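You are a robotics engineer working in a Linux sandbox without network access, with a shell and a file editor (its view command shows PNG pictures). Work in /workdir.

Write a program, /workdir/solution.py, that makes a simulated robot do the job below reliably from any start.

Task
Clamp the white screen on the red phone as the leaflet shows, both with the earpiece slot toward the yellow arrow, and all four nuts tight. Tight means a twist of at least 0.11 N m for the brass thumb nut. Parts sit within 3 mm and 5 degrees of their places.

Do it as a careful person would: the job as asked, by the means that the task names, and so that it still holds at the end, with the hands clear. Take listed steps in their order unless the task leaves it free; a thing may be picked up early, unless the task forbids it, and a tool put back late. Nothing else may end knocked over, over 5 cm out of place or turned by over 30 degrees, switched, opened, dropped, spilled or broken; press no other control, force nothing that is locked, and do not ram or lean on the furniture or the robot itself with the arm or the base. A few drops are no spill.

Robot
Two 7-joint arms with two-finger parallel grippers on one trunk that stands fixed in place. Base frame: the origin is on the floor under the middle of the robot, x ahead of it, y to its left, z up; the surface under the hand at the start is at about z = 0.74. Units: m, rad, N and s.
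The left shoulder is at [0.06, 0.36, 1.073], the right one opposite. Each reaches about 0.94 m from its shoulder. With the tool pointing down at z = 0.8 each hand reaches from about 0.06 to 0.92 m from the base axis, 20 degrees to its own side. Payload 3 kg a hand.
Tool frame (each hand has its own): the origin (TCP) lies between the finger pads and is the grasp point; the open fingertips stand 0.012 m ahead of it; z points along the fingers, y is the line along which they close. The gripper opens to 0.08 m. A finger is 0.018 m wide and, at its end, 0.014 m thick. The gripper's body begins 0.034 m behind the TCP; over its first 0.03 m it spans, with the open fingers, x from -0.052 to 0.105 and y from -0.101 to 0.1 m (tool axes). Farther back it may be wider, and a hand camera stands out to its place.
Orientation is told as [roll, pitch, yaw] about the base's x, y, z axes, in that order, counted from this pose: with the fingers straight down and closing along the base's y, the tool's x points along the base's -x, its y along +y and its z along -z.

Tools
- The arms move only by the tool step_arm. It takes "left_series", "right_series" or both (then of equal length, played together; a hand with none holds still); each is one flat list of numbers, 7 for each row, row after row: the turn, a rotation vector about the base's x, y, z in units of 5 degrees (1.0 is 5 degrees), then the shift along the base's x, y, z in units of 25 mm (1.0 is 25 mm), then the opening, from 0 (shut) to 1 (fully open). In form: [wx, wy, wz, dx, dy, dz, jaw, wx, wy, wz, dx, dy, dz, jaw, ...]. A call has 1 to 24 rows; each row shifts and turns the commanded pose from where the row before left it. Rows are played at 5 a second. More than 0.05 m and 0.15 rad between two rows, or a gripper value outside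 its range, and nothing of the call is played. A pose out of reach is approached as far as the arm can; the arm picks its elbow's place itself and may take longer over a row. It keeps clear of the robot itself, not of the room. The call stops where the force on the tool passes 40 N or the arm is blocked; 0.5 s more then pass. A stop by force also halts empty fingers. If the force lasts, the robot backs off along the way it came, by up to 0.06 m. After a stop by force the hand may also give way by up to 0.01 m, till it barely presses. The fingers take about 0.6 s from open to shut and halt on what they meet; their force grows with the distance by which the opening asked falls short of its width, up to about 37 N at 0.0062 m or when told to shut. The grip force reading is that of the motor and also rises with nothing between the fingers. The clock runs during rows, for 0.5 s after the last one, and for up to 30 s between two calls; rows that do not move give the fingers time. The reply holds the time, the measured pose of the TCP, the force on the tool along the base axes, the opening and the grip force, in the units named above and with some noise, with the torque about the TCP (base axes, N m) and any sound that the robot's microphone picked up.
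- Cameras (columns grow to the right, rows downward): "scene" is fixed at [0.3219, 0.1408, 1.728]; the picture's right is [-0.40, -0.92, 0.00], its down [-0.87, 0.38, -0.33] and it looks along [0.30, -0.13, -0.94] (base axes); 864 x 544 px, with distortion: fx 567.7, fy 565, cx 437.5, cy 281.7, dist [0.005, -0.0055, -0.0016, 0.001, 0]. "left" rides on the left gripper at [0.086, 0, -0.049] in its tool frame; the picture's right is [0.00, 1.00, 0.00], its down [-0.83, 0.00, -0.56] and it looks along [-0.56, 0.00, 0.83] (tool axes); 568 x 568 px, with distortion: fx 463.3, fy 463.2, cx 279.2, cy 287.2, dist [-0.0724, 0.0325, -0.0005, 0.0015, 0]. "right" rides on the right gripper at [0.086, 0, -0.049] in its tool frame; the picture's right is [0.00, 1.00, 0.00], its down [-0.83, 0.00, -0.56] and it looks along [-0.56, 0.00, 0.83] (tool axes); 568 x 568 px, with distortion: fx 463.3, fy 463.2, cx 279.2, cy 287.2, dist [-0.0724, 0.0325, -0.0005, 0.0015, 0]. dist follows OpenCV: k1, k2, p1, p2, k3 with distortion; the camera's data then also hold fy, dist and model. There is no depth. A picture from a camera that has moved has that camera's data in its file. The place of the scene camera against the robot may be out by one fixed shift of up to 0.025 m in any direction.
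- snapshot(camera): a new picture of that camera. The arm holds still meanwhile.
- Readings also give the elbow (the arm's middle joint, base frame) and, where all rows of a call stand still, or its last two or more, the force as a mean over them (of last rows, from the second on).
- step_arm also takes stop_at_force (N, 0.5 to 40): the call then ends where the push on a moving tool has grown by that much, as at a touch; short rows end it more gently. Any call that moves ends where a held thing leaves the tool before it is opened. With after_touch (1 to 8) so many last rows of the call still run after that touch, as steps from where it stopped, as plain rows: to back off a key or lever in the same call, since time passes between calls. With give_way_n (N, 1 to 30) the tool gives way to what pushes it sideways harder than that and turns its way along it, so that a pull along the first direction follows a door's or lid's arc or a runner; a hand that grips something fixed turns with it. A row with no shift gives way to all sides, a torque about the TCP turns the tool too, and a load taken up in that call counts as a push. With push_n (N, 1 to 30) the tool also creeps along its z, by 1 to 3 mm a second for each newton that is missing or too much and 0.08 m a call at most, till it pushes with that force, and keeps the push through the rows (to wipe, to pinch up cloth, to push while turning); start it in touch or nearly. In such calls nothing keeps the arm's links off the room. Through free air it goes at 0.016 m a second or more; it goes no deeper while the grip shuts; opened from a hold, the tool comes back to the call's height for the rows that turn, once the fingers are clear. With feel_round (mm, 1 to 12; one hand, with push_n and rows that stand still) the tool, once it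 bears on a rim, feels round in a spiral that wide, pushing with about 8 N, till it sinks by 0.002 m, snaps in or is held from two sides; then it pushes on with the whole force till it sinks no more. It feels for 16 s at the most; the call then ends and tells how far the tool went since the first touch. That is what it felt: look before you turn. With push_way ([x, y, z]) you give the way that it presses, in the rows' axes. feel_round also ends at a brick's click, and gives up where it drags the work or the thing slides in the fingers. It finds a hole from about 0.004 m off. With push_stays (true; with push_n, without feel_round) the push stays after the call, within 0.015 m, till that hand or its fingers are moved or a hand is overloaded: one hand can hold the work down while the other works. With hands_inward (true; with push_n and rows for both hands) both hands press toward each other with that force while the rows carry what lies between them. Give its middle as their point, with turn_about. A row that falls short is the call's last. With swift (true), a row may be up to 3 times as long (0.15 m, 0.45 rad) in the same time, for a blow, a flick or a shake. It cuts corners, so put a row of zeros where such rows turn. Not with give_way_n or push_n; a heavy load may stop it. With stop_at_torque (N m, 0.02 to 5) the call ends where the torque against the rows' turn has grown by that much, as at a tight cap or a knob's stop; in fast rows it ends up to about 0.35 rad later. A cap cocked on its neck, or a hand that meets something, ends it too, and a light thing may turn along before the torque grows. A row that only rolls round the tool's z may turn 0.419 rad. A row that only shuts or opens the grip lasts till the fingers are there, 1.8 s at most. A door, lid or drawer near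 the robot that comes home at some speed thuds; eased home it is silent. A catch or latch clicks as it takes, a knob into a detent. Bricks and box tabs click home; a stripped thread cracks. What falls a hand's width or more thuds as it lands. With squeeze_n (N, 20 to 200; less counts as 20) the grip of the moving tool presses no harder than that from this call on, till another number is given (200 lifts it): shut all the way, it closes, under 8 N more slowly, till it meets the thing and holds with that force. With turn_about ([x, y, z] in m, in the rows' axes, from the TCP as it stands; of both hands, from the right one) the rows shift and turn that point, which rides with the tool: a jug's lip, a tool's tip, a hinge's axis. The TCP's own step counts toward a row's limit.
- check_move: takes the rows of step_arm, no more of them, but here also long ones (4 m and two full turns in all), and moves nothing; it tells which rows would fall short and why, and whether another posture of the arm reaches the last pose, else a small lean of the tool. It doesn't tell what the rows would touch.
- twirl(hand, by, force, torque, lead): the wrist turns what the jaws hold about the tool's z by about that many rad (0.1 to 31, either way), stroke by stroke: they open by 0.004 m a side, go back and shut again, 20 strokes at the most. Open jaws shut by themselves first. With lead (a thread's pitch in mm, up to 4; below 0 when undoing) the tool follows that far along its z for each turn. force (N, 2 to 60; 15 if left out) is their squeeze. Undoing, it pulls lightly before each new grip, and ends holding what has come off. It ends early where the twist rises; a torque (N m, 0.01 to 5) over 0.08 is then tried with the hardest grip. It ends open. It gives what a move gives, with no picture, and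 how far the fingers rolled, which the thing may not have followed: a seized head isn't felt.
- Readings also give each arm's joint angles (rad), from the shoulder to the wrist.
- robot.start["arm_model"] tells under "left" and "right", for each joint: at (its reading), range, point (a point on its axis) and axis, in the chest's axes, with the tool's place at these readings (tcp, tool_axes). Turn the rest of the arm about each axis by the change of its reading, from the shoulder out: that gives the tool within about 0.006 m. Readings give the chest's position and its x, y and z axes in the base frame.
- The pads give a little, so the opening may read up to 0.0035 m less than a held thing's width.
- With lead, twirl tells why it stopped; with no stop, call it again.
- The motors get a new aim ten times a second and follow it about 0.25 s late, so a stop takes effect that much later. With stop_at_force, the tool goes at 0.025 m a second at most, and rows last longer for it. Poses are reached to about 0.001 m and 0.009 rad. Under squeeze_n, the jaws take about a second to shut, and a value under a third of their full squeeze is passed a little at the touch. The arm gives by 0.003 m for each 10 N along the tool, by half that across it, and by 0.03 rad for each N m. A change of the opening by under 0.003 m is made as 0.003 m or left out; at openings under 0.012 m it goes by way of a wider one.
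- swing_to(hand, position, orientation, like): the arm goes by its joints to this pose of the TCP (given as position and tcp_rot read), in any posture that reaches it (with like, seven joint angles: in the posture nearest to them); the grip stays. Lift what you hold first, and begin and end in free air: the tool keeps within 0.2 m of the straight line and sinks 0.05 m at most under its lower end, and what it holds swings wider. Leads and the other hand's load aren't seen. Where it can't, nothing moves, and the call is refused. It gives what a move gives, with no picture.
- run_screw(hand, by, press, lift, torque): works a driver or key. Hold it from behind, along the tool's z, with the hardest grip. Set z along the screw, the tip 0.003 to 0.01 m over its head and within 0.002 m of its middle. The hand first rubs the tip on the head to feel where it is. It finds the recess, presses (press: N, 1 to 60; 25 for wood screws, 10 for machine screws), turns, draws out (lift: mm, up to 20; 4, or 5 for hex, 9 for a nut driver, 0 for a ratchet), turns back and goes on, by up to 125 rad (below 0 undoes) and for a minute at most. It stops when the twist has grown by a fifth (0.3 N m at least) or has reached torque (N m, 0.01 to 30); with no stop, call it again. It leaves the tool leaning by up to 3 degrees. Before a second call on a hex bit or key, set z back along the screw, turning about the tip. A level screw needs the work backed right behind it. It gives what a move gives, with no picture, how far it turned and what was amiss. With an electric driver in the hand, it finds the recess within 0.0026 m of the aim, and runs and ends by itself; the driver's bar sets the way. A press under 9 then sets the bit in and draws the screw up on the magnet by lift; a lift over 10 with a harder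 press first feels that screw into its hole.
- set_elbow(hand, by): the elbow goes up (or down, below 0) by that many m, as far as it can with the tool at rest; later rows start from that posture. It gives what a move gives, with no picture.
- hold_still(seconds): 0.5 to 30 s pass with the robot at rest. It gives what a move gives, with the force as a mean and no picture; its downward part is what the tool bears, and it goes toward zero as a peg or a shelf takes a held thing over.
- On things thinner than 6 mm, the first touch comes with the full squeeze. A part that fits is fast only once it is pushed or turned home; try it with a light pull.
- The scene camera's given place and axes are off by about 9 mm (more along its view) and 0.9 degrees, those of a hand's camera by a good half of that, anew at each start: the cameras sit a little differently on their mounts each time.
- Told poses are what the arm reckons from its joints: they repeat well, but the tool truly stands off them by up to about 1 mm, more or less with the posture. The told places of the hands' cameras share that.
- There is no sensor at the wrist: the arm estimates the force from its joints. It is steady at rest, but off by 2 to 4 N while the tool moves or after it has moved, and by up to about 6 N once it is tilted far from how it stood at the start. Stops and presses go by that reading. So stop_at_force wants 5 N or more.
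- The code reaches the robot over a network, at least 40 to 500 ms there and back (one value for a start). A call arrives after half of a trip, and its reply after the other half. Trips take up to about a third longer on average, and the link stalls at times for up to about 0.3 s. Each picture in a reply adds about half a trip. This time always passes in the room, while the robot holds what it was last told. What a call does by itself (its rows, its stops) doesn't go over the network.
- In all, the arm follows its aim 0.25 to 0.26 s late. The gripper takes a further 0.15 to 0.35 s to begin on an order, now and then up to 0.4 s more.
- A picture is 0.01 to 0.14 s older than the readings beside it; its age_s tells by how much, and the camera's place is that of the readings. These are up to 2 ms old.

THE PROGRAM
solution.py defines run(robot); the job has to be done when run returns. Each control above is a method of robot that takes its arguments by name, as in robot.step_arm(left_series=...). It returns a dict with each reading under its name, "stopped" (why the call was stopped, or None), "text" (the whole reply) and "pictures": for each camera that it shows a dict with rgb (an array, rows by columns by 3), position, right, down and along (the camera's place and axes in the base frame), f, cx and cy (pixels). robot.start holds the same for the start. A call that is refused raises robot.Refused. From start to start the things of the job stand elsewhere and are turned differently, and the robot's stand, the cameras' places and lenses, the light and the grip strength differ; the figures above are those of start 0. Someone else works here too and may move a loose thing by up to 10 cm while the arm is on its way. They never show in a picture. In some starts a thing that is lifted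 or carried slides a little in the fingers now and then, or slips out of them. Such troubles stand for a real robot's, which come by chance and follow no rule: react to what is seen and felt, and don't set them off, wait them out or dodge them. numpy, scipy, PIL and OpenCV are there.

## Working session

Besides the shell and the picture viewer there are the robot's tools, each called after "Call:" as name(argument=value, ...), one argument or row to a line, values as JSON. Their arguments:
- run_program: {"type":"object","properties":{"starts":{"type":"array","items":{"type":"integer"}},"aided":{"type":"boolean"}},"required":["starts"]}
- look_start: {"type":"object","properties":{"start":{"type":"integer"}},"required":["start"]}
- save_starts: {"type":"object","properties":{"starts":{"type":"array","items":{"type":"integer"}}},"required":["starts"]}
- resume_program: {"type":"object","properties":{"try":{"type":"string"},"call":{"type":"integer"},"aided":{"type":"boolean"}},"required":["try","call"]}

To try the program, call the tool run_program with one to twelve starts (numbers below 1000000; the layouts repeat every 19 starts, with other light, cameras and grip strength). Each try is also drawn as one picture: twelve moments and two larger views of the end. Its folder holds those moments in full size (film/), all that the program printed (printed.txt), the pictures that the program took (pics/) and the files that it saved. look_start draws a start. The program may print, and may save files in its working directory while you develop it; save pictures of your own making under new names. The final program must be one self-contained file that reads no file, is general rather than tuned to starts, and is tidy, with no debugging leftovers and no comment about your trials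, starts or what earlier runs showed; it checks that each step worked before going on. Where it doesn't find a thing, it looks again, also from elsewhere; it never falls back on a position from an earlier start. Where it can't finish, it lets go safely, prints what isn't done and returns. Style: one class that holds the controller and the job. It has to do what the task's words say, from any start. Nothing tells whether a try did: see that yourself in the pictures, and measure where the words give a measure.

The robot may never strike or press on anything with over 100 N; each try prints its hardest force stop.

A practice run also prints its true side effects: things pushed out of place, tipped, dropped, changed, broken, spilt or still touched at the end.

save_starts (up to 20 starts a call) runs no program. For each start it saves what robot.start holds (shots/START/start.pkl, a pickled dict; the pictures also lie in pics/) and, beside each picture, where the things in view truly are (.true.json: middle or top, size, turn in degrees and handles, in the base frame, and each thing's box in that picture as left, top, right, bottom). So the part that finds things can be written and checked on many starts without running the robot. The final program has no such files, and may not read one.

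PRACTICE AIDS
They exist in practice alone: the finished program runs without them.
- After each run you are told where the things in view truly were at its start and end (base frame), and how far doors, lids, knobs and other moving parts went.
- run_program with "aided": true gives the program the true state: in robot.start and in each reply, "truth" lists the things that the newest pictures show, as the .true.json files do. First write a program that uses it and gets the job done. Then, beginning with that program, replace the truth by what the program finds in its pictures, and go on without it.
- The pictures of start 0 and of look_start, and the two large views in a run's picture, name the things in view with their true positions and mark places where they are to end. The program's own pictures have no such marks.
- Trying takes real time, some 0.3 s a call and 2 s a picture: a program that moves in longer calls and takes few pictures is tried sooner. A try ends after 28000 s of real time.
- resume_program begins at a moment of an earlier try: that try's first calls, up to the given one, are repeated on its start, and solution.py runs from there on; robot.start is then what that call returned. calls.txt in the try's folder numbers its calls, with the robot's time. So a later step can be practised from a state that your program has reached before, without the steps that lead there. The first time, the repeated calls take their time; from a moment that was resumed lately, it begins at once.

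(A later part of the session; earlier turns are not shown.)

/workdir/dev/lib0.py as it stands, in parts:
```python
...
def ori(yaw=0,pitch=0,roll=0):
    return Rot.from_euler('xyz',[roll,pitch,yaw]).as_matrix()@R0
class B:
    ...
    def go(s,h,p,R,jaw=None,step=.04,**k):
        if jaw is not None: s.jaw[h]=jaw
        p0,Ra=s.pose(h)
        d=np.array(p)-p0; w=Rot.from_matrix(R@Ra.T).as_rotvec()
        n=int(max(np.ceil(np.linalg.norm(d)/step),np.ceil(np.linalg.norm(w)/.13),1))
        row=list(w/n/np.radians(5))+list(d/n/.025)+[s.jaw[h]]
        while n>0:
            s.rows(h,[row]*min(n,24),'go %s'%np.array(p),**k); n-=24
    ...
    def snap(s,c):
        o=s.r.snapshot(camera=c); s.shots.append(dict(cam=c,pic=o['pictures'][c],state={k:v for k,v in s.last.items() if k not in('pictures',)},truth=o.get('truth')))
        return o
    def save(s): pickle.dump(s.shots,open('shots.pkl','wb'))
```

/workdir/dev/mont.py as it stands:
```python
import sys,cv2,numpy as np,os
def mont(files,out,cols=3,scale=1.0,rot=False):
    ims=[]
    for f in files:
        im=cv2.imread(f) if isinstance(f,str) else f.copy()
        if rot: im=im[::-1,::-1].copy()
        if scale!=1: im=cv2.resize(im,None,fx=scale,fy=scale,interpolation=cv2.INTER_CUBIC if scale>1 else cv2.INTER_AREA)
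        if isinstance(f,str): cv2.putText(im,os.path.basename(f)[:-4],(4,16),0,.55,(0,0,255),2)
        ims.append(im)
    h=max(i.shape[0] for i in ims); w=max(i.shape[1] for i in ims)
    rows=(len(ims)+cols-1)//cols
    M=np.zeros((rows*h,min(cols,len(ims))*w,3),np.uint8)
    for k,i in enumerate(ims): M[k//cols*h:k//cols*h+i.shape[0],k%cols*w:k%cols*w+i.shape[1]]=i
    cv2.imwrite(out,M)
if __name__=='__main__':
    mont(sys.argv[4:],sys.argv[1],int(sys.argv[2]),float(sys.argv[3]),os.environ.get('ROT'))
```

View /workdir/dev/a.png

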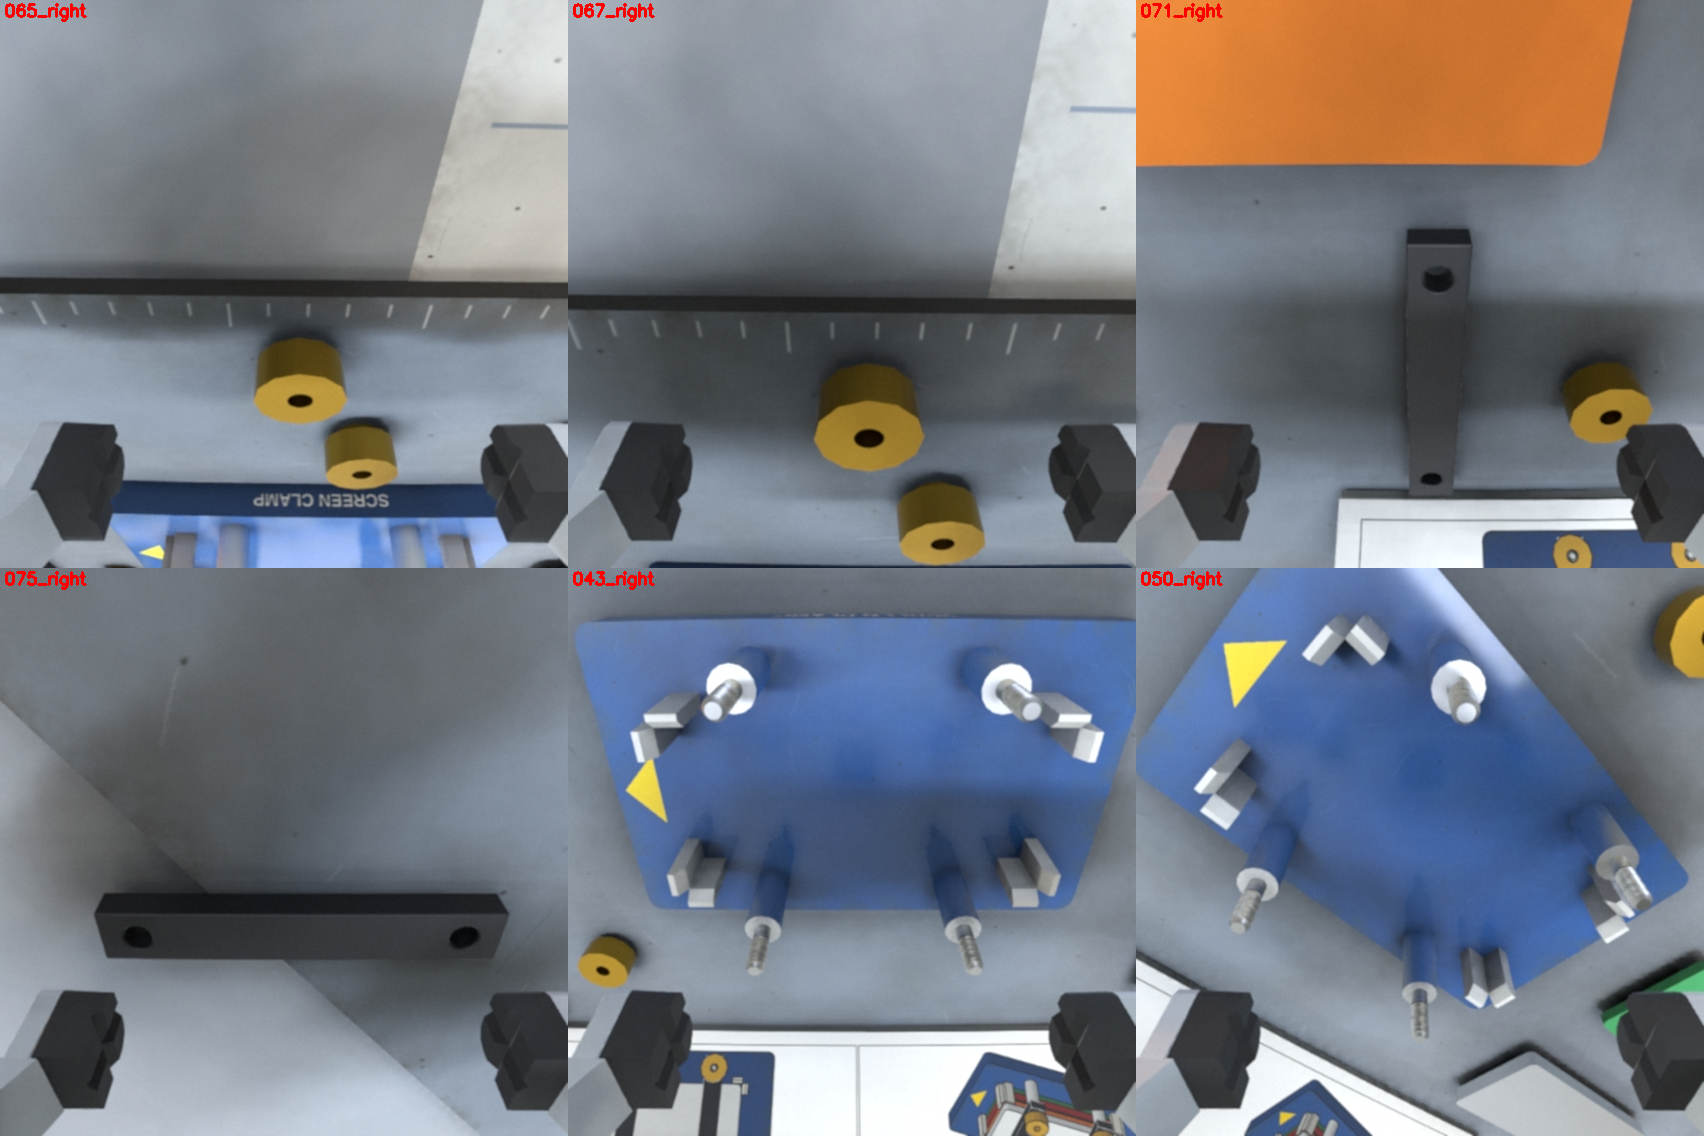

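View /workdir/dev/b.png

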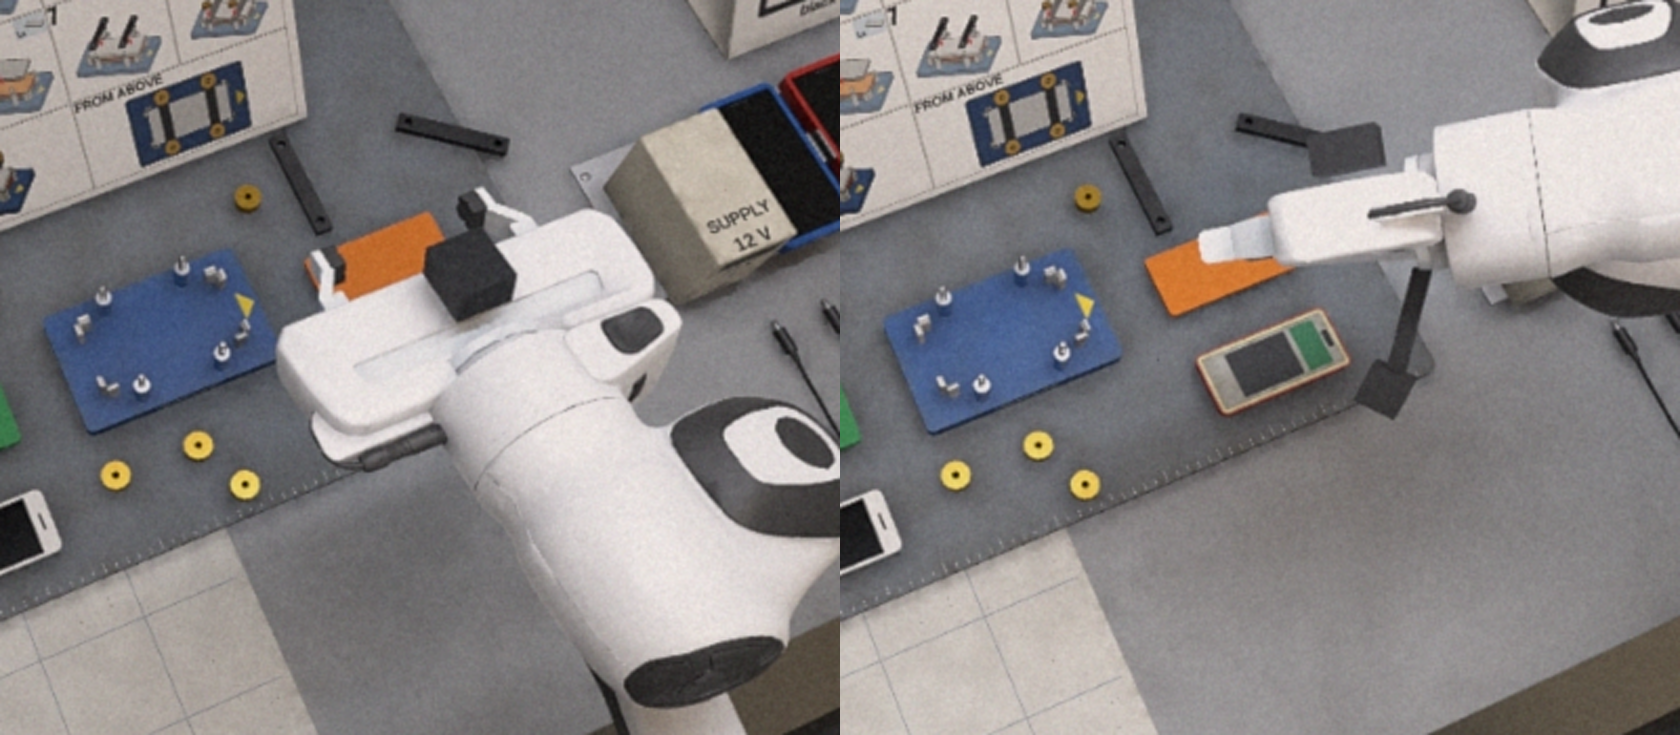

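```bash
cd /workdir; cat > dev/fit0.py <<'EOF'
import pickle,cv2,numpy as np
from scipy.spatial.transform import Rotation as Rot
from scipy.optimize import least_squares
np.set_printoptions(precision=4,suppress=True,linewidth=150)
def cam(p,c):
    R=np.array([p['right'],p['down'],p['along']]).T; u,_,v=np.linalg.svd(R); R=u@v
    return R@Rot.from_rotvec(c[:3]).as_matrix(), np.array(p['position'])+R@c[3:6]
def proj(p,c,P):
    R,t=cam(p,c); q=(P-t)@R; x=q[:,0]/q[:,2]; y=q[:,1]/q[:,2]
    k1,k2,p1,p2,k3=p['dist']; r=x*x+y*y; g=1+k1*r+k2*r*r
    return np.stack([p['f']*(x*g+2*p1*x*y+p2*(r+2*x*x))+p['cx'],p['fy']*(y*g+p1*(r+2*y*y)+2*p2*x*y)+p['cy']],1)
def poly(V,n):
    V=np.array(V,float); P=[];T=[]
    for a,b in zip(V,np.roll(V,-1,0)):
        for s in (np.arange(n)+1)/(n+1): P.append(a+(b-a)*s); T.append((b-a)/np.linalg.norm(b-a))
    return np.array(P),np.array(T)
def circ(c,r,n):
    a=np.arange(n)*2*np.pi/n
    return np.array(c)+r*np.stack([np.cos(a),np.sin(a),0*a],1),np.stack([-np.sin(a),np.cos(a),0*a],1)
def search(img,uv,n,rng):
    s=np.arange(-rng-1,rng+1.01,.5); t=np.stack([-n[:,1],n[:,0]],1); pr=0
    for o in(-1,0,1):
        g=(uv+o*t)[:,None]+s[None,:,None]*n[:,None]
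        pr=pr+cv2.remap(img,g[...,0].astype('f4'),g[...,1].astype('f4'),cv2.INTER_LINEAR,borderMode=cv2.BORDER_REPLICATE)/3
    d=np.linalg.norm(pr[:,2:]-pr[:,:-2],axis=2); s=s[1:-1]
    pk=(d[:,1:-1]>=d[:,:-2])&(d[:,1:-1]>d[:,2:])
    k=np.argmax(d[:,1:-1]*pk*np.exp(-.5*(s[1:-1]/rng/.8)**2),1)+1; i=np.arange(len(k))
    a,b,c=d[i,k-1],d[i,k],d[i,k+1]
    return s[k]+.25*np.clip((a-c)/(a-2*b+c-1e-9),-1,1), b*pk[i,k-1]
def ortho(p,c,ctr,z,half,res):
    xs=np.arange(-half[0],half[0],res); ys=np.arange(-half[1],half[1],res)
    X,Y=np.meshgrid(xs,ys); P=np.stack([ctr[0]-Y.ravel(),ctr[1]-X.ravel(),np.full(X.size,z)],1)
    uv=proj(p,c,P).reshape(*X.shape,2).astype('f4')
    return cv2.remap(p['rgb'],uv[...,0],uv[...,1],cv2.INTER_CUBIC)[:,:,::-1].copy()
names=dict(zt=.012,hl=.09,hw=.056,ax0=.074,ax1=.087,aw=.014,sx=.036,sy=.042,zs=.040,rs=.006,ztip=.062,rt=.0022)
def model(m):
    out=[]
    out.append(poly([[m['hl'],m['hw'],m['zt']],[-m['hl'],m['hw'],m['zt']],[-m['hl'],-m['hw'],m['zt']],[m['hl'],-m['hw'],m['zt']]],14))
    out.append(poly([[m['ax0'],m['aw'],m['zt']],[m['ax0'],-m['aw'],m['zt']],[m['ax1'],0,m['zt']]],8))
    for a in(1,-1):
        for b in(1,-1): out.append(circ([a*m['sx'],b*m['sy'],m['zs']],m['rs'],16))
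    for a in(1,-1):
        for b in(1,-1): out.append(circ([a*m['sx'],b*m['sy'],m['ztip']],m['rt'],10))
    return np.vstack([o[0] for o in out]),np.vstack([o[1] for o in out]),np.concatenate([[i]*len(o[0]) for i,o in enumerate(out)])
if __name__=='__main__':
    S=pickle.load(open('runs/003_start0/shots.pkl','rb'))[:10]
    keys=list(names)
    def unpack(x):
        m=dict(zip(keys,x[10:])); P,T,g=model(m); R=Rot.from_euler('z',x[9]).as_matrix()
        return P@R.T+x[6:9],T@R.T,g
    x=np.r_[np.zeros(6),.669,0,.746,-np.pi/2,list(names.values())]; x0=x.copy()
    imgs=[cv2.GaussianBlur(s['pic']['rgb'].astype('f4'),(0,0),.8) for s in S]
    for it,rng in enumerate([30,25,20,14,10,7,5,4,4,3,3,2,2]):
        P,T,g=unpack(x); obs=[]
        for s,im in zip(S,imgs):
            uv=proj(s['pic'],x[:6],P); t=proj(s['pic'],x[:6],P+T*1e-4)-uv; t/=np.linalg.norm(t,axis=1)[:,None]; n=np.stack([t[:,1],-t[:,0]],1)
            o,w=search(im,uv,n,rng); ok=(uv.min(1)>3)&(uv.max(1)<564)&(w>6)&~((uv[:,1]>415)&(abs(uv[:,0]-300)>170))&((g<2)|((g<6)&(it>4))|(it>7))
            obs.append((ok,uv+o[:,None]*n,n))
        sig=np.r_[[.02]*3,[.01]*3,.003,.003,1e-5,.01,[1e-6 if it<4 else .003]*len(keys)]; sig[11:13]=1e-6; sig[10]=.003
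        def res(x):
            P,T,g=unpack(x)
            return np.concatenate([((proj(s['pic'],x[:6],P)-q)*n).sum(1)[ok] for s,(ok,q,n) in zip(S,obs)])
        r=least_squares(lambda x:np.r_[res(x),(x-x0)/sig*.3],x,loss='cauchy',f_scale=max(rng/5,.5),x_scale=1e-3); x=r.x
        print(rng,np.median(abs(res(x))),x[:10],dict(zip(keys,np.round(x[10:]*1000,2).tolist())))
    np.save('dev/cal0.npy',x)
    import sys; sys.path.insert(0,'dev'); from mont import mont
    ims=[]
    for s in S[2:8]:
        im=s['pic']['rgb'][:,:,::-1].copy()
        for u in proj(s['pic'],x[:6],unpack(x)[0]): cv2.circle(im,tuple(np.round(u).astype(int)),1,(0,0,255),-1)
        ims.append(im)
    mont(ims,'dev/a.png')
EOF
python3 dev/fit0.py | tail -6
```

```text
4 0.40086099463390246 [ 0.0114 -0.0011 -0.0025 -0.0053  0.0045 -0.001   0.6698  0.0004  0.746  -1.5709] {'zt': 14.08, 'hl': 90.0, 'hw': 56.0, 'ax0': 73.74, 'ax1': 86.8, 'aw': 13.7, 'sx': 36.0, 'sy': 42.0, 'zs': 42.01, 'rs': 6.55, 'ztip': 62.0, 'rt': 2.2}
4 0.42209650293922973 [ 0.0112 -0.0013 -0.0022 -0.0052  0.0045 -0.001   0.6698  0.0004  0.746  -1.5713] {'zt': 14.1, 'hl': 90.0, 'hw': 56.0, 'ax0': 73.76, 'ax1': 86.81, 'aw': 13.71, 'sx': 36.0, 'sy': 42.01, 'zs': 42.01, 'rs': 6.55, 'ztip': 61.74, 'rt': 1.99}
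3 0.40447250730164686 [ 0.011  -0.0012 -0.0022 -0.0053  0.0044 -0.001   0.6698  0.0004  0.746  -1.5712] {'zt': 14.09, 'hl': 90.0, 'hw': 56.0, 'ax0': 73.76, 'ax1': 86.81, 'aw': 13.69, 'sx': 36.01, 'sy': 42.01, 'zs': 41.99, 'rs': 6.55, 'ztip': 61.69, 'rt': 1.98}
3 0.399138812095816 [ 0.011  -0.0012 -0.0023 -0.0053  0.0044 -0.001   0.6698  0.0004  0.746  -1.5712] {'zt': 14.1, 'hl': 90.0, 'hw': 56.0, 'ax0': 73.76, 'ax1': 86.8, 'aw': 13.71, 'sx': 36.01, 'sy': 42.01, 'zs': 42.01, 'rs': 6.55, 'ztip': 61.7, 'rt': 1.98}
2 0.3882232657214012 [ 0.011  -0.0013 -0.0023 -0.0052  0.0044 -0.001   0.6698  0.0004  0.746  -1.5711] {'zt': 14.1, 'hl': 90.0, 'hw': 56.0, 'ax0': 73.76, 'ax1': 86.8, 'aw': 13.72, 'sx': 36.01, 'sy': 42.01, 'zs': 42.01, 'rs': 6.55, 'ztip': 61.7, 'rt': 1.98}
2 0.3822212482871002 [ 0.011  -0.0013 -0.0024 -0.0052  0.0044 -0.001   0.6698  0.0004  0.746  -1.5711] {'zt': 14.11, 'hl': 90.0, 'hw': 56.0, 'ax0': 73.76, 'ax1': 86.81, 'aw': 13.73, 'sx': 36.01, 'sy': 42.01, 'zs': 42.01, 'rs': 6.55, 'ztip': 61.7, 'rt': 1.98}
```

View /workdir/dev/a.png

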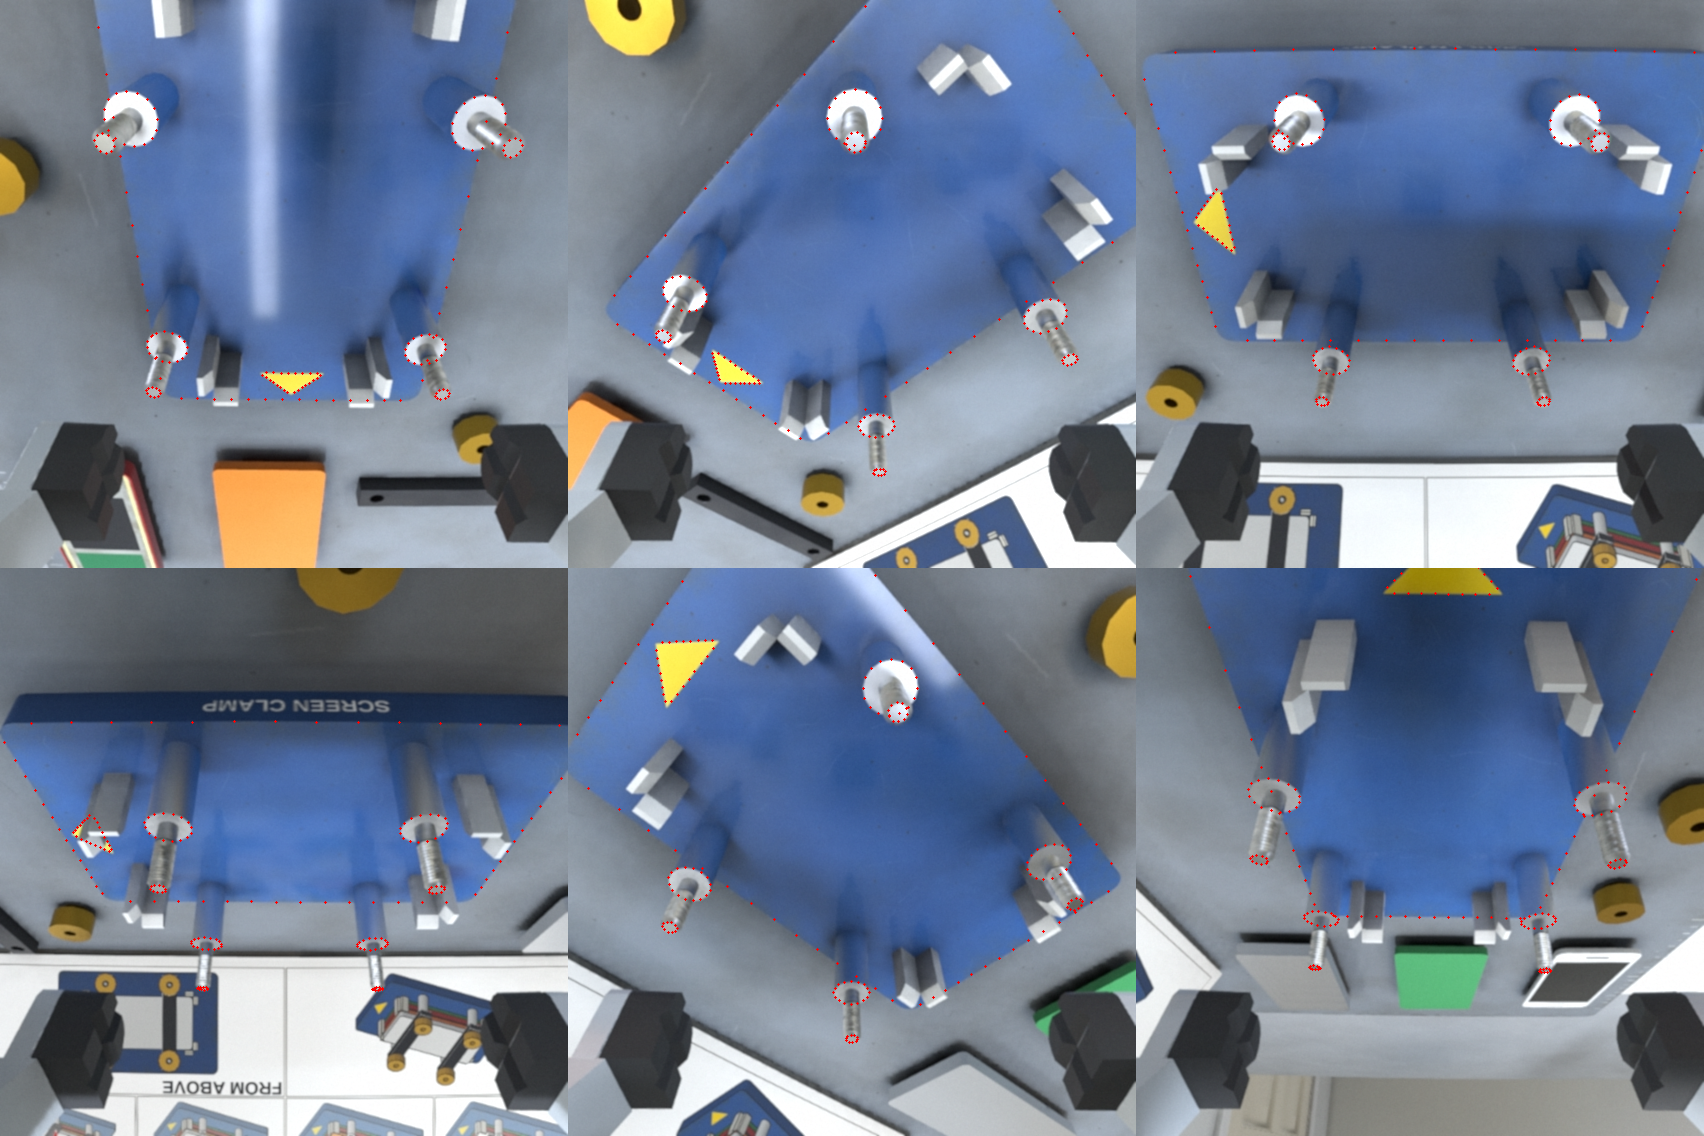

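```bash
cd /workdir; cat > dev/t1.py <<'EOF'
import sys; sys.path.insert(0,'dev')
from fit0 import *
from mont import mont
S=pickle.load(open('runs/003_start0/shots.pkl','rb')); x=np.load('dev/cal0.npy'); c=x[:6]
def grid(im,half,res,step=.005):
    for v in np.arange(-half[0],half[0],step): cv2.line(im,(int(round((v+half[0])/res)),0),(int(round((v+half[0])/res)),8),(0,0,255),1)
    for v in np.arange(-half[1],half[1],step): cv2.line(im,(0,int(round((v+half[1])/res))),(8,int(round((v+half[1])/res))),(0,0,255),1)
    return im
ims=[]
for z in (.034,.036,.038):
    o=[ortho(S[k]['pic'],c,(x[6]-.03,x[7]-.06),.746+z,(.02,.02),.0001) for k in (4,6,0)]
    ims+= [grid(np.mean(o,0).astype('u1'),(.02,.02),.0001)]
ims+=[grid(ortho(S[k]['pic'],c,(x[6]-.03,x[7]-.06),.746+.036,(.02,.02),.0001),(.02,.02),.0001) for k in (4,6,0)]
mont(ims,'dev/a.png')
A=pickle.load(open('runs/003_start0/shots.pkl','rb'))
ims=[grid(ortho(S[11]['pic'],c,(.522,-.012),.761,(.02,.02),.0001),(.02,.02),.0001),grid(ortho(S[10]['pic'],c,(.522,-.012),.761,(.02,.02),.0001),(.02,.02),.0001),grid(ortho(S[12]['pic'],c,(.761-.04,-.175),.755,(.02,.02),.0001),(.02,.02),.0001)]
mont(ims,'dev/b.png')
EOF
python3 dev/t1.py
```

```text
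(no output)
```

View /workdir/dev/a.png

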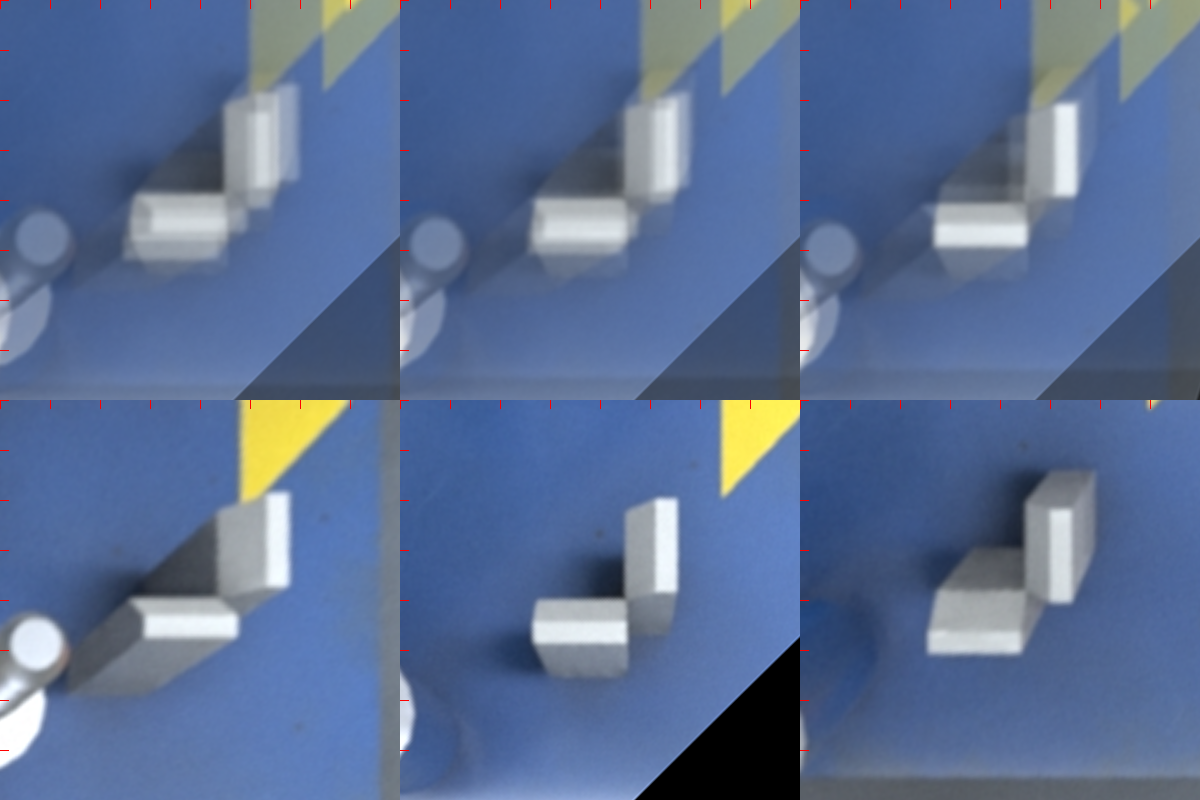

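View /workdir/dev/b.png

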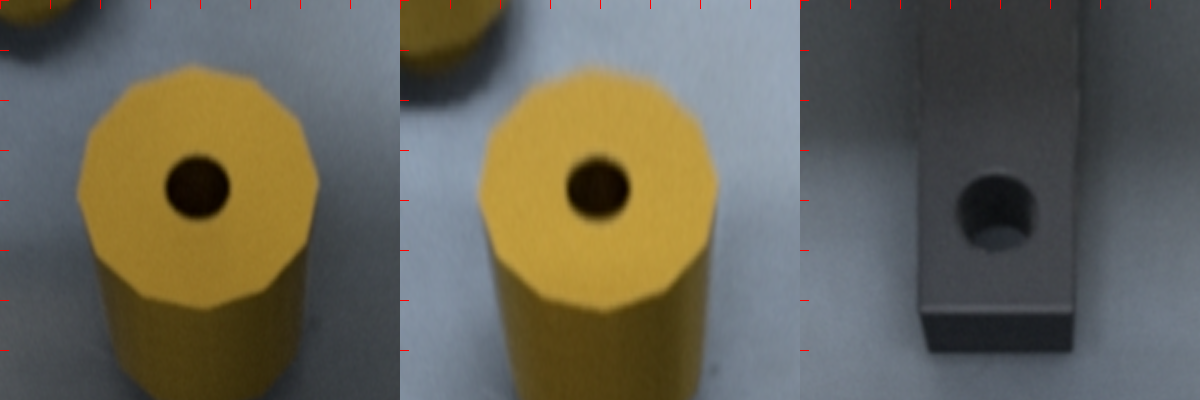

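```bash
cd /workdir; cat > solution.py <<'EOF'
import sys; sys.path.insert(0,'/workdir/dev')
from lib0 import *
def run(robot):
    b=B(robot)
    b.go('left',[.5,.5,1.05],ori())
    h='right'
    T=robot.start['truth']
    T=b.snap('scene')['truth']+T
    print(T[0], type(robot.start['truth']))
    seen=set()
    for t in T:
        if t['name'] in('brass thumb nut','black clamp bar') and (t['tilt']>5 or t['centre'][2]<.746) and tuple(t['centre']) not in seen:
            seen.add(tuple(t['centre'])); print(t)
            c=np.array(t['centre'])
            b.go(h,[c[0],c[1],.9],ori(0))
            for yaw in (0,np.pi/2,np.pi):
                b.go(h,[c[0],c[1],.795],ori(yaw)); b.snap(h)
            b.go(h,[c[0],c[1],.9],ori(np.pi/2))
    b.save()
EOF
```

```text
(no output)
```

Call:
run_program(
  starts=[1,2,13],
  aided=true,
)

```text
start 1: the program ran to its end; ended at 19 s after 10 calls; force stops 0; side effects: none; picture: runs/005_start1/film.png
truly, at the start (base frame, m): green rubber pad middle [0.759, 0.355, 0.756], turned -90.0 degrees; red phone body middle [0.659, -0.055, 0.758], turned -90.0 degrees; white phone screen middle [0.659, 0.355, 0.756], turned -90.0 degrees; orange rubber pad middle [0.759, -0.055, 0.756], turned -90.0 degrees; aluminium pressure plate middle [0.859, 0.355, 0.758], turned -90.0 degrees; black clamp bar middle [0.873, -0.077, 0.75], turned 175.0 degrees; black clamp bar middle [0.818, -0.178, 0.75], turned 177.0 degrees; brass thumb nut middle [0.615, 0.105, 0.753], turned 0.0 degrees; brass thumb nut middle [0.863, 0.107, 0.753], turned 28.0 degrees; brass thumb nut middle [0.683, 0.232, 0.753], turned 41.0 degrees; brass thumb nut middle [0.58, -0.004, 0.751], turned 95.0 degrees; red lead middle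 [0.452, -0.612, 0.742]; blue lead middle [0.453, -0.496, 0.742]; red slim plug middle [0.557, -0.586, 0.744], turned -90.0 degrees; blue wide plug middle [0.558, -0.522, 0.744], turned -90.0 degrees; red wide plug middle [0.558, -0.638, 0.744], turned -90.0 degrees
truly, at the end (base frame, m): green rubber pad middle [0.759, 0.355, 0.756], turned -90.0 degrees; red phone body middle [0.659, -0.055, 0.758], turned -90.0 degrees; white phone screen middle [0.659, 0.355, 0.756], turned -90.0 degrees; orange rubber pad middle [0.759, -0.055, 0.756], turned -90.0 degrees; aluminium pressure plate middle [0.859, 0.355, 0.758], turned -90.0 degrees; black clamp bar middle [0.873, -0.077, 0.75], turned 175.0 degrees; black clamp bar middle [0.818, -0.178, 0.75], turned 177.0 degrees; brass thumb nut middle [0.615, 0.105, 0.753], turned 0.0 degrees; brass thumb nut middle [0.863, 0.107, 0.753], turned 28.0 degrees; brass thumb nut middle [0.683, 0.232, 0.753], turned 41.0 degrees; brass thumb nut middle [0.58, -0.004, 0.751], turned 95.0 degrees; blue screen clamp middle [0.769, 0.15, 0.777], turned -90.0 degrees; grey work board middle [0.859, 0.15, 0.747], turned -90.0 degrees
go [0.5  0.5  1.05] left t 1.9 [0.4995, 0.5003, 1.0498] [-0.003, 0.003, -0.002] F [1.0, -0.3, 0.6] M [0.15, -0.1, 0.0] gap 0.0799 0.0 
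{'name': 'green rubber pad', 'centre': [0.759, 0.355, 0.756], 'size': [0.124, 0.058, 0.005], 'yaw': -90.0, 'tilt': 0, 'foot_top_z': [0.754, 0.759]} <class 'list'>
{'name': 'brass thumb nut', 'centre': [0.58, -0.004, 0.751], 'size': [0.024, 0.024, 0.015], 'yaw': 95.0, 'tilt': 90, 'foot_top_z': [0.735, 0.767]}
go [ 0.58  -0.004  0.9  ] right t 6.2 [0.5792, -0.0041, 0.9] [-0.002, 0.002, -0.007] F [-0.7, -0.3, 0.1] M [0.07, -0.01, -0.04] gap 0.0799 0.0 
go [ 0.58  -0.004  0.795] right t 7.6 [0.5798, -0.0038, 0.7961] [0.002, 0.0, 0.003] F [0.7, -0.8, 0.1] M [0.19, 0.06, -0.01] gap 0.0799 0.0 
go [ 0.58  -0.004  0.795] right t 11.4 [0.5799, -0.0047, 0.7939] [-0.007, -0.001, 1.58] F [-0.1, 0.5, 0.3] M [0.08, 0.02, 0.14] gap 0.0799 0.1 
go [ 0.58  -0.004  0.795] right t 15.1 [0.5795, -0.002, 0.7958] [0.009, -0.003, 3.14] F [0.7, -0.9, -1.0] M [0.26, -0.03, -0.03] gap 0.0799 0.1 
go [ 0.58  -0.004  0.9  ] right t 18.9 [0.5799, -0.0046, 0.9004] [-0.002, 0.004, 1.56] F [0.0, -1.1, -1.2] M [0.14, -0.1, 0.02] gap 0.0799 0.1

start 2: the program ran to its end; ended at 31 s after 18 calls; force stops 0; side effects: none; picture: runs/005_start2/film.png
truly, at the start (base frame, m): green rubber pad middle [0.659, 0.255, 0.756], turned -90.0 degrees; red phone body middle [0.559, -0.155, 0.758], turned -90.0 degrees; white phone screen middle [0.559, 0.255, 0.756], turned -90.0 degrees; orange rubber pad middle [0.659, -0.155, 0.756], turned -90.0 degrees; aluminium pressure plate middle [0.759, 0.255, 0.758], turned -90.0 degrees; black clamp bar middle [0.684, -0.274, 0.75], turned -90.0 degrees; black clamp bar middle [0.489, -0.224, 0.748], turned 12.0 degrees; brass thumb nut middle [0.773, 0.093, 0.753], turned 6.0 degrees; brass thumb nut middle [0.486, 0.042, 0.75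], turned 80.0 degrees; brass thumb nut middle [0.556, 0.087, 0.753], turned -108.0 degrees; brass thumb nut middle [0.79, -0.236, 0.754], turned -140.0 degrees; blue screen clamp middle [0.669, 0.05, 0.777], turned -90.0 degrees; grey work board middle [0.759, 0.05, 0.747], turned -90.0 degrees; leaflet middle [0.918, 0.05, 0.879], turned -90.0 degrees; black barrel plug middle [0.458, -0.454, 0.745], turned -90.0 degrees
truly, at the end (base frame, m): green rubber pad middle [0.659, 0.255, 0.756], turned -90.0 degrees; red phone body middle [0.559, -0.155, 0.758], turned -90.0 degrees; white phone screen middle [0.559, 0.255, 0.756], turned -90.0 degrees; orange rubber pad middle [0.659, -0.155, 0.756], turned -90.0 degrees; aluminium pressure plate middle [0.759, 0.255, 0.758], turned -90.0 degrees; black clamp bar middle [0.684, -0.274, 0.75], turned -90.0 degrees; black clamp bar middle [0.489, -0.224, 0.748], turned 12.0 degrees; brass thumb nut middle [0.773, 0.093, 0.753], turned 6.0 degrees; brass thumb nut middle [0.486, 0.042, 0.75], turned 80.0 degrees; brass thumb nut middle [0.556, 0.087, 0.753], turned -108.0 degrees; brass thumb nut middle [0.79, -0.236, 0.754], turned -140.0 degrees; blue screen clamp middle [0.669, 0.05, 0.777], turned -90.0 degrees; grey work board middle [0.759, 0.05, 0.747], turned -90.0 degrees; leaflet middle [0.918, 0.05, 0.879], turned -90.0 degrees
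go [0.5  0.5  1.05] left t 2.8 [0.5007, 0.4992, 1.0503] [0.0, -0.002, 0.0] F [1.7, -0.2, 0.2] M [-0.09, 0.35, -0.05] gap 0.0799 0.0 
{'name': 'green rubber pad', 'centre': [0.659, 0.255, 0.756], 'size': [0.124, 0.058, 0.005], 'yaw': -90.0, 'tilt': 0, 'foot_top_z': [0.754, 0.759]} <class 'list'>
{'name': 'black clamp bar', 'centre': [0.489, -0.224, 0.748], 'size': [0.016, 0.104, 0.009], 'yaw': 12.0, 'tilt': 13, 'foot_top_z': [0.74, 0.757]}
go [ 0.489 -0.224  0.9  ] right t 4.7 [0.4885, -0.2242, 0.9005] [0.0, -0.002, 0.0] F [-0.5, -0.7, -1.0] M [0.15, -0.07, 0.03] gap 0.0799 0.2 
go [ 0.489 -0.224  0.795] right t 5.9 [0.4898, -0.224, 0.7945] [0.0, 0.002, 0.0] F [0.4, -1.4, 0.6] M [0.23, 0.04, 0.19] gap 0.0799 0.1 
go [ 0.489 -0.224  0.795] right t 9.4 [0.4885, -0.2236, 0.7945] [0.002, 0.0, 1.574] F [0.6, -0.3, -1.0] M [0.09, 0.1, 0.14] gap 0.0799 0.1 
go [ 0.489 -0.224  0.795] right t 12.8 [0.4882, -0.224, 0.7942] [0.002, 0.002, 3.138] F [-0.6, 0.0, -1.0] M [0.11, -0.03, 0.11] gap 0.0799 0.1 
go [ 0.489 -0.224  0.9  ] right t 16.3 [0.4897, -0.2239, 0.8993] [-0.005, 0.0, 1.571] F [-0.4, -0.2, -1.2] M [0.03, -0.08, 0.03] gap 0.0799 0.1 
{'name': 'brass thumb nut', 'centre': [0.486, 0.042, 0.75], 'size': [0.024, 0.024, 0.015], 'yaw': 80.0, 'tilt': 41, 'foot_top_z': [0.734, 0.766]}
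go [0.486 0.042 0.9  ] right t 19.6 [0.4861, 0.0427, 0.9006] [-0.005, 0.002, -0.007] F [0.7, -1.1, -1.0] M [0.22, -0.06, 0.06] gap 0.0799 0.1 
go [0.486 0.042 0.795] right t 20.8 [0.4856, 0.0428, 0.7956] [0.005, -0.005, 0.007] F [-0.8, 1.1, -0.4] M [-0.1, -0.15, 0.19] gap 0.0799 0.0 
go [0.486 0.042 0.795] right t 24.2 [0.4859, 0.041, 0.7957] [-0.002, 0.0, 1.571] F [-0.1, -0.5, -0.2] M [0.19, -0.11, 0.09] gap 0.0799 0.0 
go [0.486 0.042 0.795] right t 27.7 [0.4857, 0.0419, 0.7942] [0.007, 0.002, 3.14] F [-0.4, -1.6, 0.0] M [0.22, -0.1, 0.07] gap 0.0799 0.0 
go [0.486 0.042 0.9  ] right t 31.2 [0.486, 0.0424, 0.8998] [-0.004, 0.0, 1.567] F [0.2, -1.4, -2.4] M [0.16, -0.05, 0.02] gap 0.0799 0.0

start 13: the program ran to its end; ended at 14 s after 10 calls; force stops 0; side effects: none; picture: runs/005_start13/film.png
truly, at the start (base frame, m): green rubber pad middle [0.659, 0.255, 0.756], turned -90.0 degrees; red phone body middle [0.559, -0.155, 0.758], turned -90.0 degrees; white phone screen middle [0.559, 0.255, 0.756], turned -90.0 degrees; orange rubber pad middle [0.659, -0.155, 0.756], turned -90.0 degrees; aluminium pressure plate middle [0.759, 0.255, 0.758], turned -90.0 degrees; black clamp bar middle [0.723, -0.116, 0.75], turned -177.0 degrees; black clamp bar middle [0.489, -0.234, 0.748], turned 178.0 degrees; brass thumb nut middle [0.768, 0.158, 0.753], turned -66.0 degrees; brass thumb nut middle [0.451, 0.148, 0.747], turned 26.0 degrees; brass thumb nut middle [0.569, 0.039, 0.753], turned 11.0 degrees; brass thumb nut middle [0.769, -0.236, 0.753], turned 47.0 degrees; blue screen clamp middle [0.669, 0.05, 0.777], turned -90.0 degrees; black lead middle [0.352, -0.48, 0.742]; grey work board middle [0.759, 0.05, 0.747], turned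 -90.0 degrees; blue slim plug middle [0.457, -0.57, 0.744], turned -90.0 degrees
truly, at the end (base frame, m): green rubber pad middle [0.659, 0.255, 0.756], turned -90.0 degrees; red phone body middle [0.559, -0.155, 0.758], turned -90.0 degrees; white phone screen middle [0.559, 0.255, 0.756], turned -90.0 degrees; orange rubber pad middle [0.659, -0.155, 0.756], turned -90.0 degrees; aluminium pressure plate middle [0.759, 0.255, 0.758], turned -90.0 degrees; black clamp bar middle [0.723, -0.116, 0.75], turned -177.0 degrees; black clamp bar middle [0.401, -0.248, 0.748], turned 180.0 degrees; brass thumb nut middle [0.768, 0.158, 0.753], turned -66.0 degrees; brass thumb nut middle [0.451, 0.148, 0.747], turned 26.0 degrees; brass thumb nut middle [0.569, 0.039, 0.753], turned 11.0 degrees; brass thumb nut middle [0.769, -0.236, 0.753], turned 47.0 degrees; black lead middle [0.352, -0.48, 0.742]; blue screen clamp middle [0.669, 0.05, 0.777], turned -90.0 degrees; blue slim plug middle [0.457, -0.57, 0.744], turned -90.0 degrees; blue lead middle [0.352, -0.596, 0.742]; blue wide plug middle [0.458, -0.622, 0.744], turned -90.0 degrees
go [0.5  0.5  1.05] left t 1.6 [0.5, 0.5001, 1.0501] [-0.002, 0.002, -0.005] F [3.2, 1.6, 0.6] M [-0.13, 0.5, -0.01] gap 0.0799 0.1 
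{'name': 'green rubber pad', 'centre': [0.659, 0.255, 0.756], 'size': [0.124, 0.058, 0.005], 'yaw': -90.0, 'tilt': 0, 'foot_top_z': [0.754, 0.759]} <class 'list'>
{'name': 'black clamp bar', 'centre': [0.489, -0.234, 0.748], 'size': [0.016, 0.104, 0.009], 'yaw': 178.0, 'tilt': 90, 'foot_top_z': [0.74, 0.756]}
go [ 0.489 -0.234  0.9  ] right t 2.9 [0.4893, -0.2338, 0.9] [0.0, -0.001, 0.004] F [-0.5, -1.0, 1.0] M [-0.03, 0.02, -0.01] gap 0.0799 0.1 
go [ 0.489 -0.234  0.795] right t 4.1 [0.4895, -0.2341, 0.7951] [-0.001, 0.005, -0.007] F [-0.7, -0.3, 0.3] M [-0.04, -0.06, 0.09] gap 0.0799 0.1 
go [ 0.489 -0.234  0.795] right t 7.4 [0.4892, -0.2341, 0.7955] [-0.002, -0.002, 1.574] F [-0.3, -1.3, -0.7] M [0.07, 0.08, -0.14] gap 0.0799 0.0 
go [ 0.489 -0.234  0.795] right t 10.7 [0.4889, -0.2337, 0.7953] [0.002, 0.0, -3.14] F [0.1, -0.8, 0.7] M [-0.07, 0.08, -0.04] gap 0.0799 0.1 
go [ 0.489 -0.234  0.9  ] right t 14.0 [0.4894, -0.2344, 0.9011] [-0.003, -0.007, 1.565] F [-1.4, 0.5, 1.2] M [-0.02, -0.07, -0.04] gap 0.0799 0.3
```

```bash
cd /workdir; python3 - <<'EOF'
import sys,pickle; sys.path.insert(0,'dev')
from mont import mont
ims=[]
for r in ['005_start1','005_start2','005_start13']:
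    for s in pickle.load(open(f'runs/{r}/shots.pkl','rb'))[1:]: ims.append(s['pic']['rgb'][200:540,:,::-1])
mont(ims,'dev/a.png')
EOF
```

```text
(no output)
```

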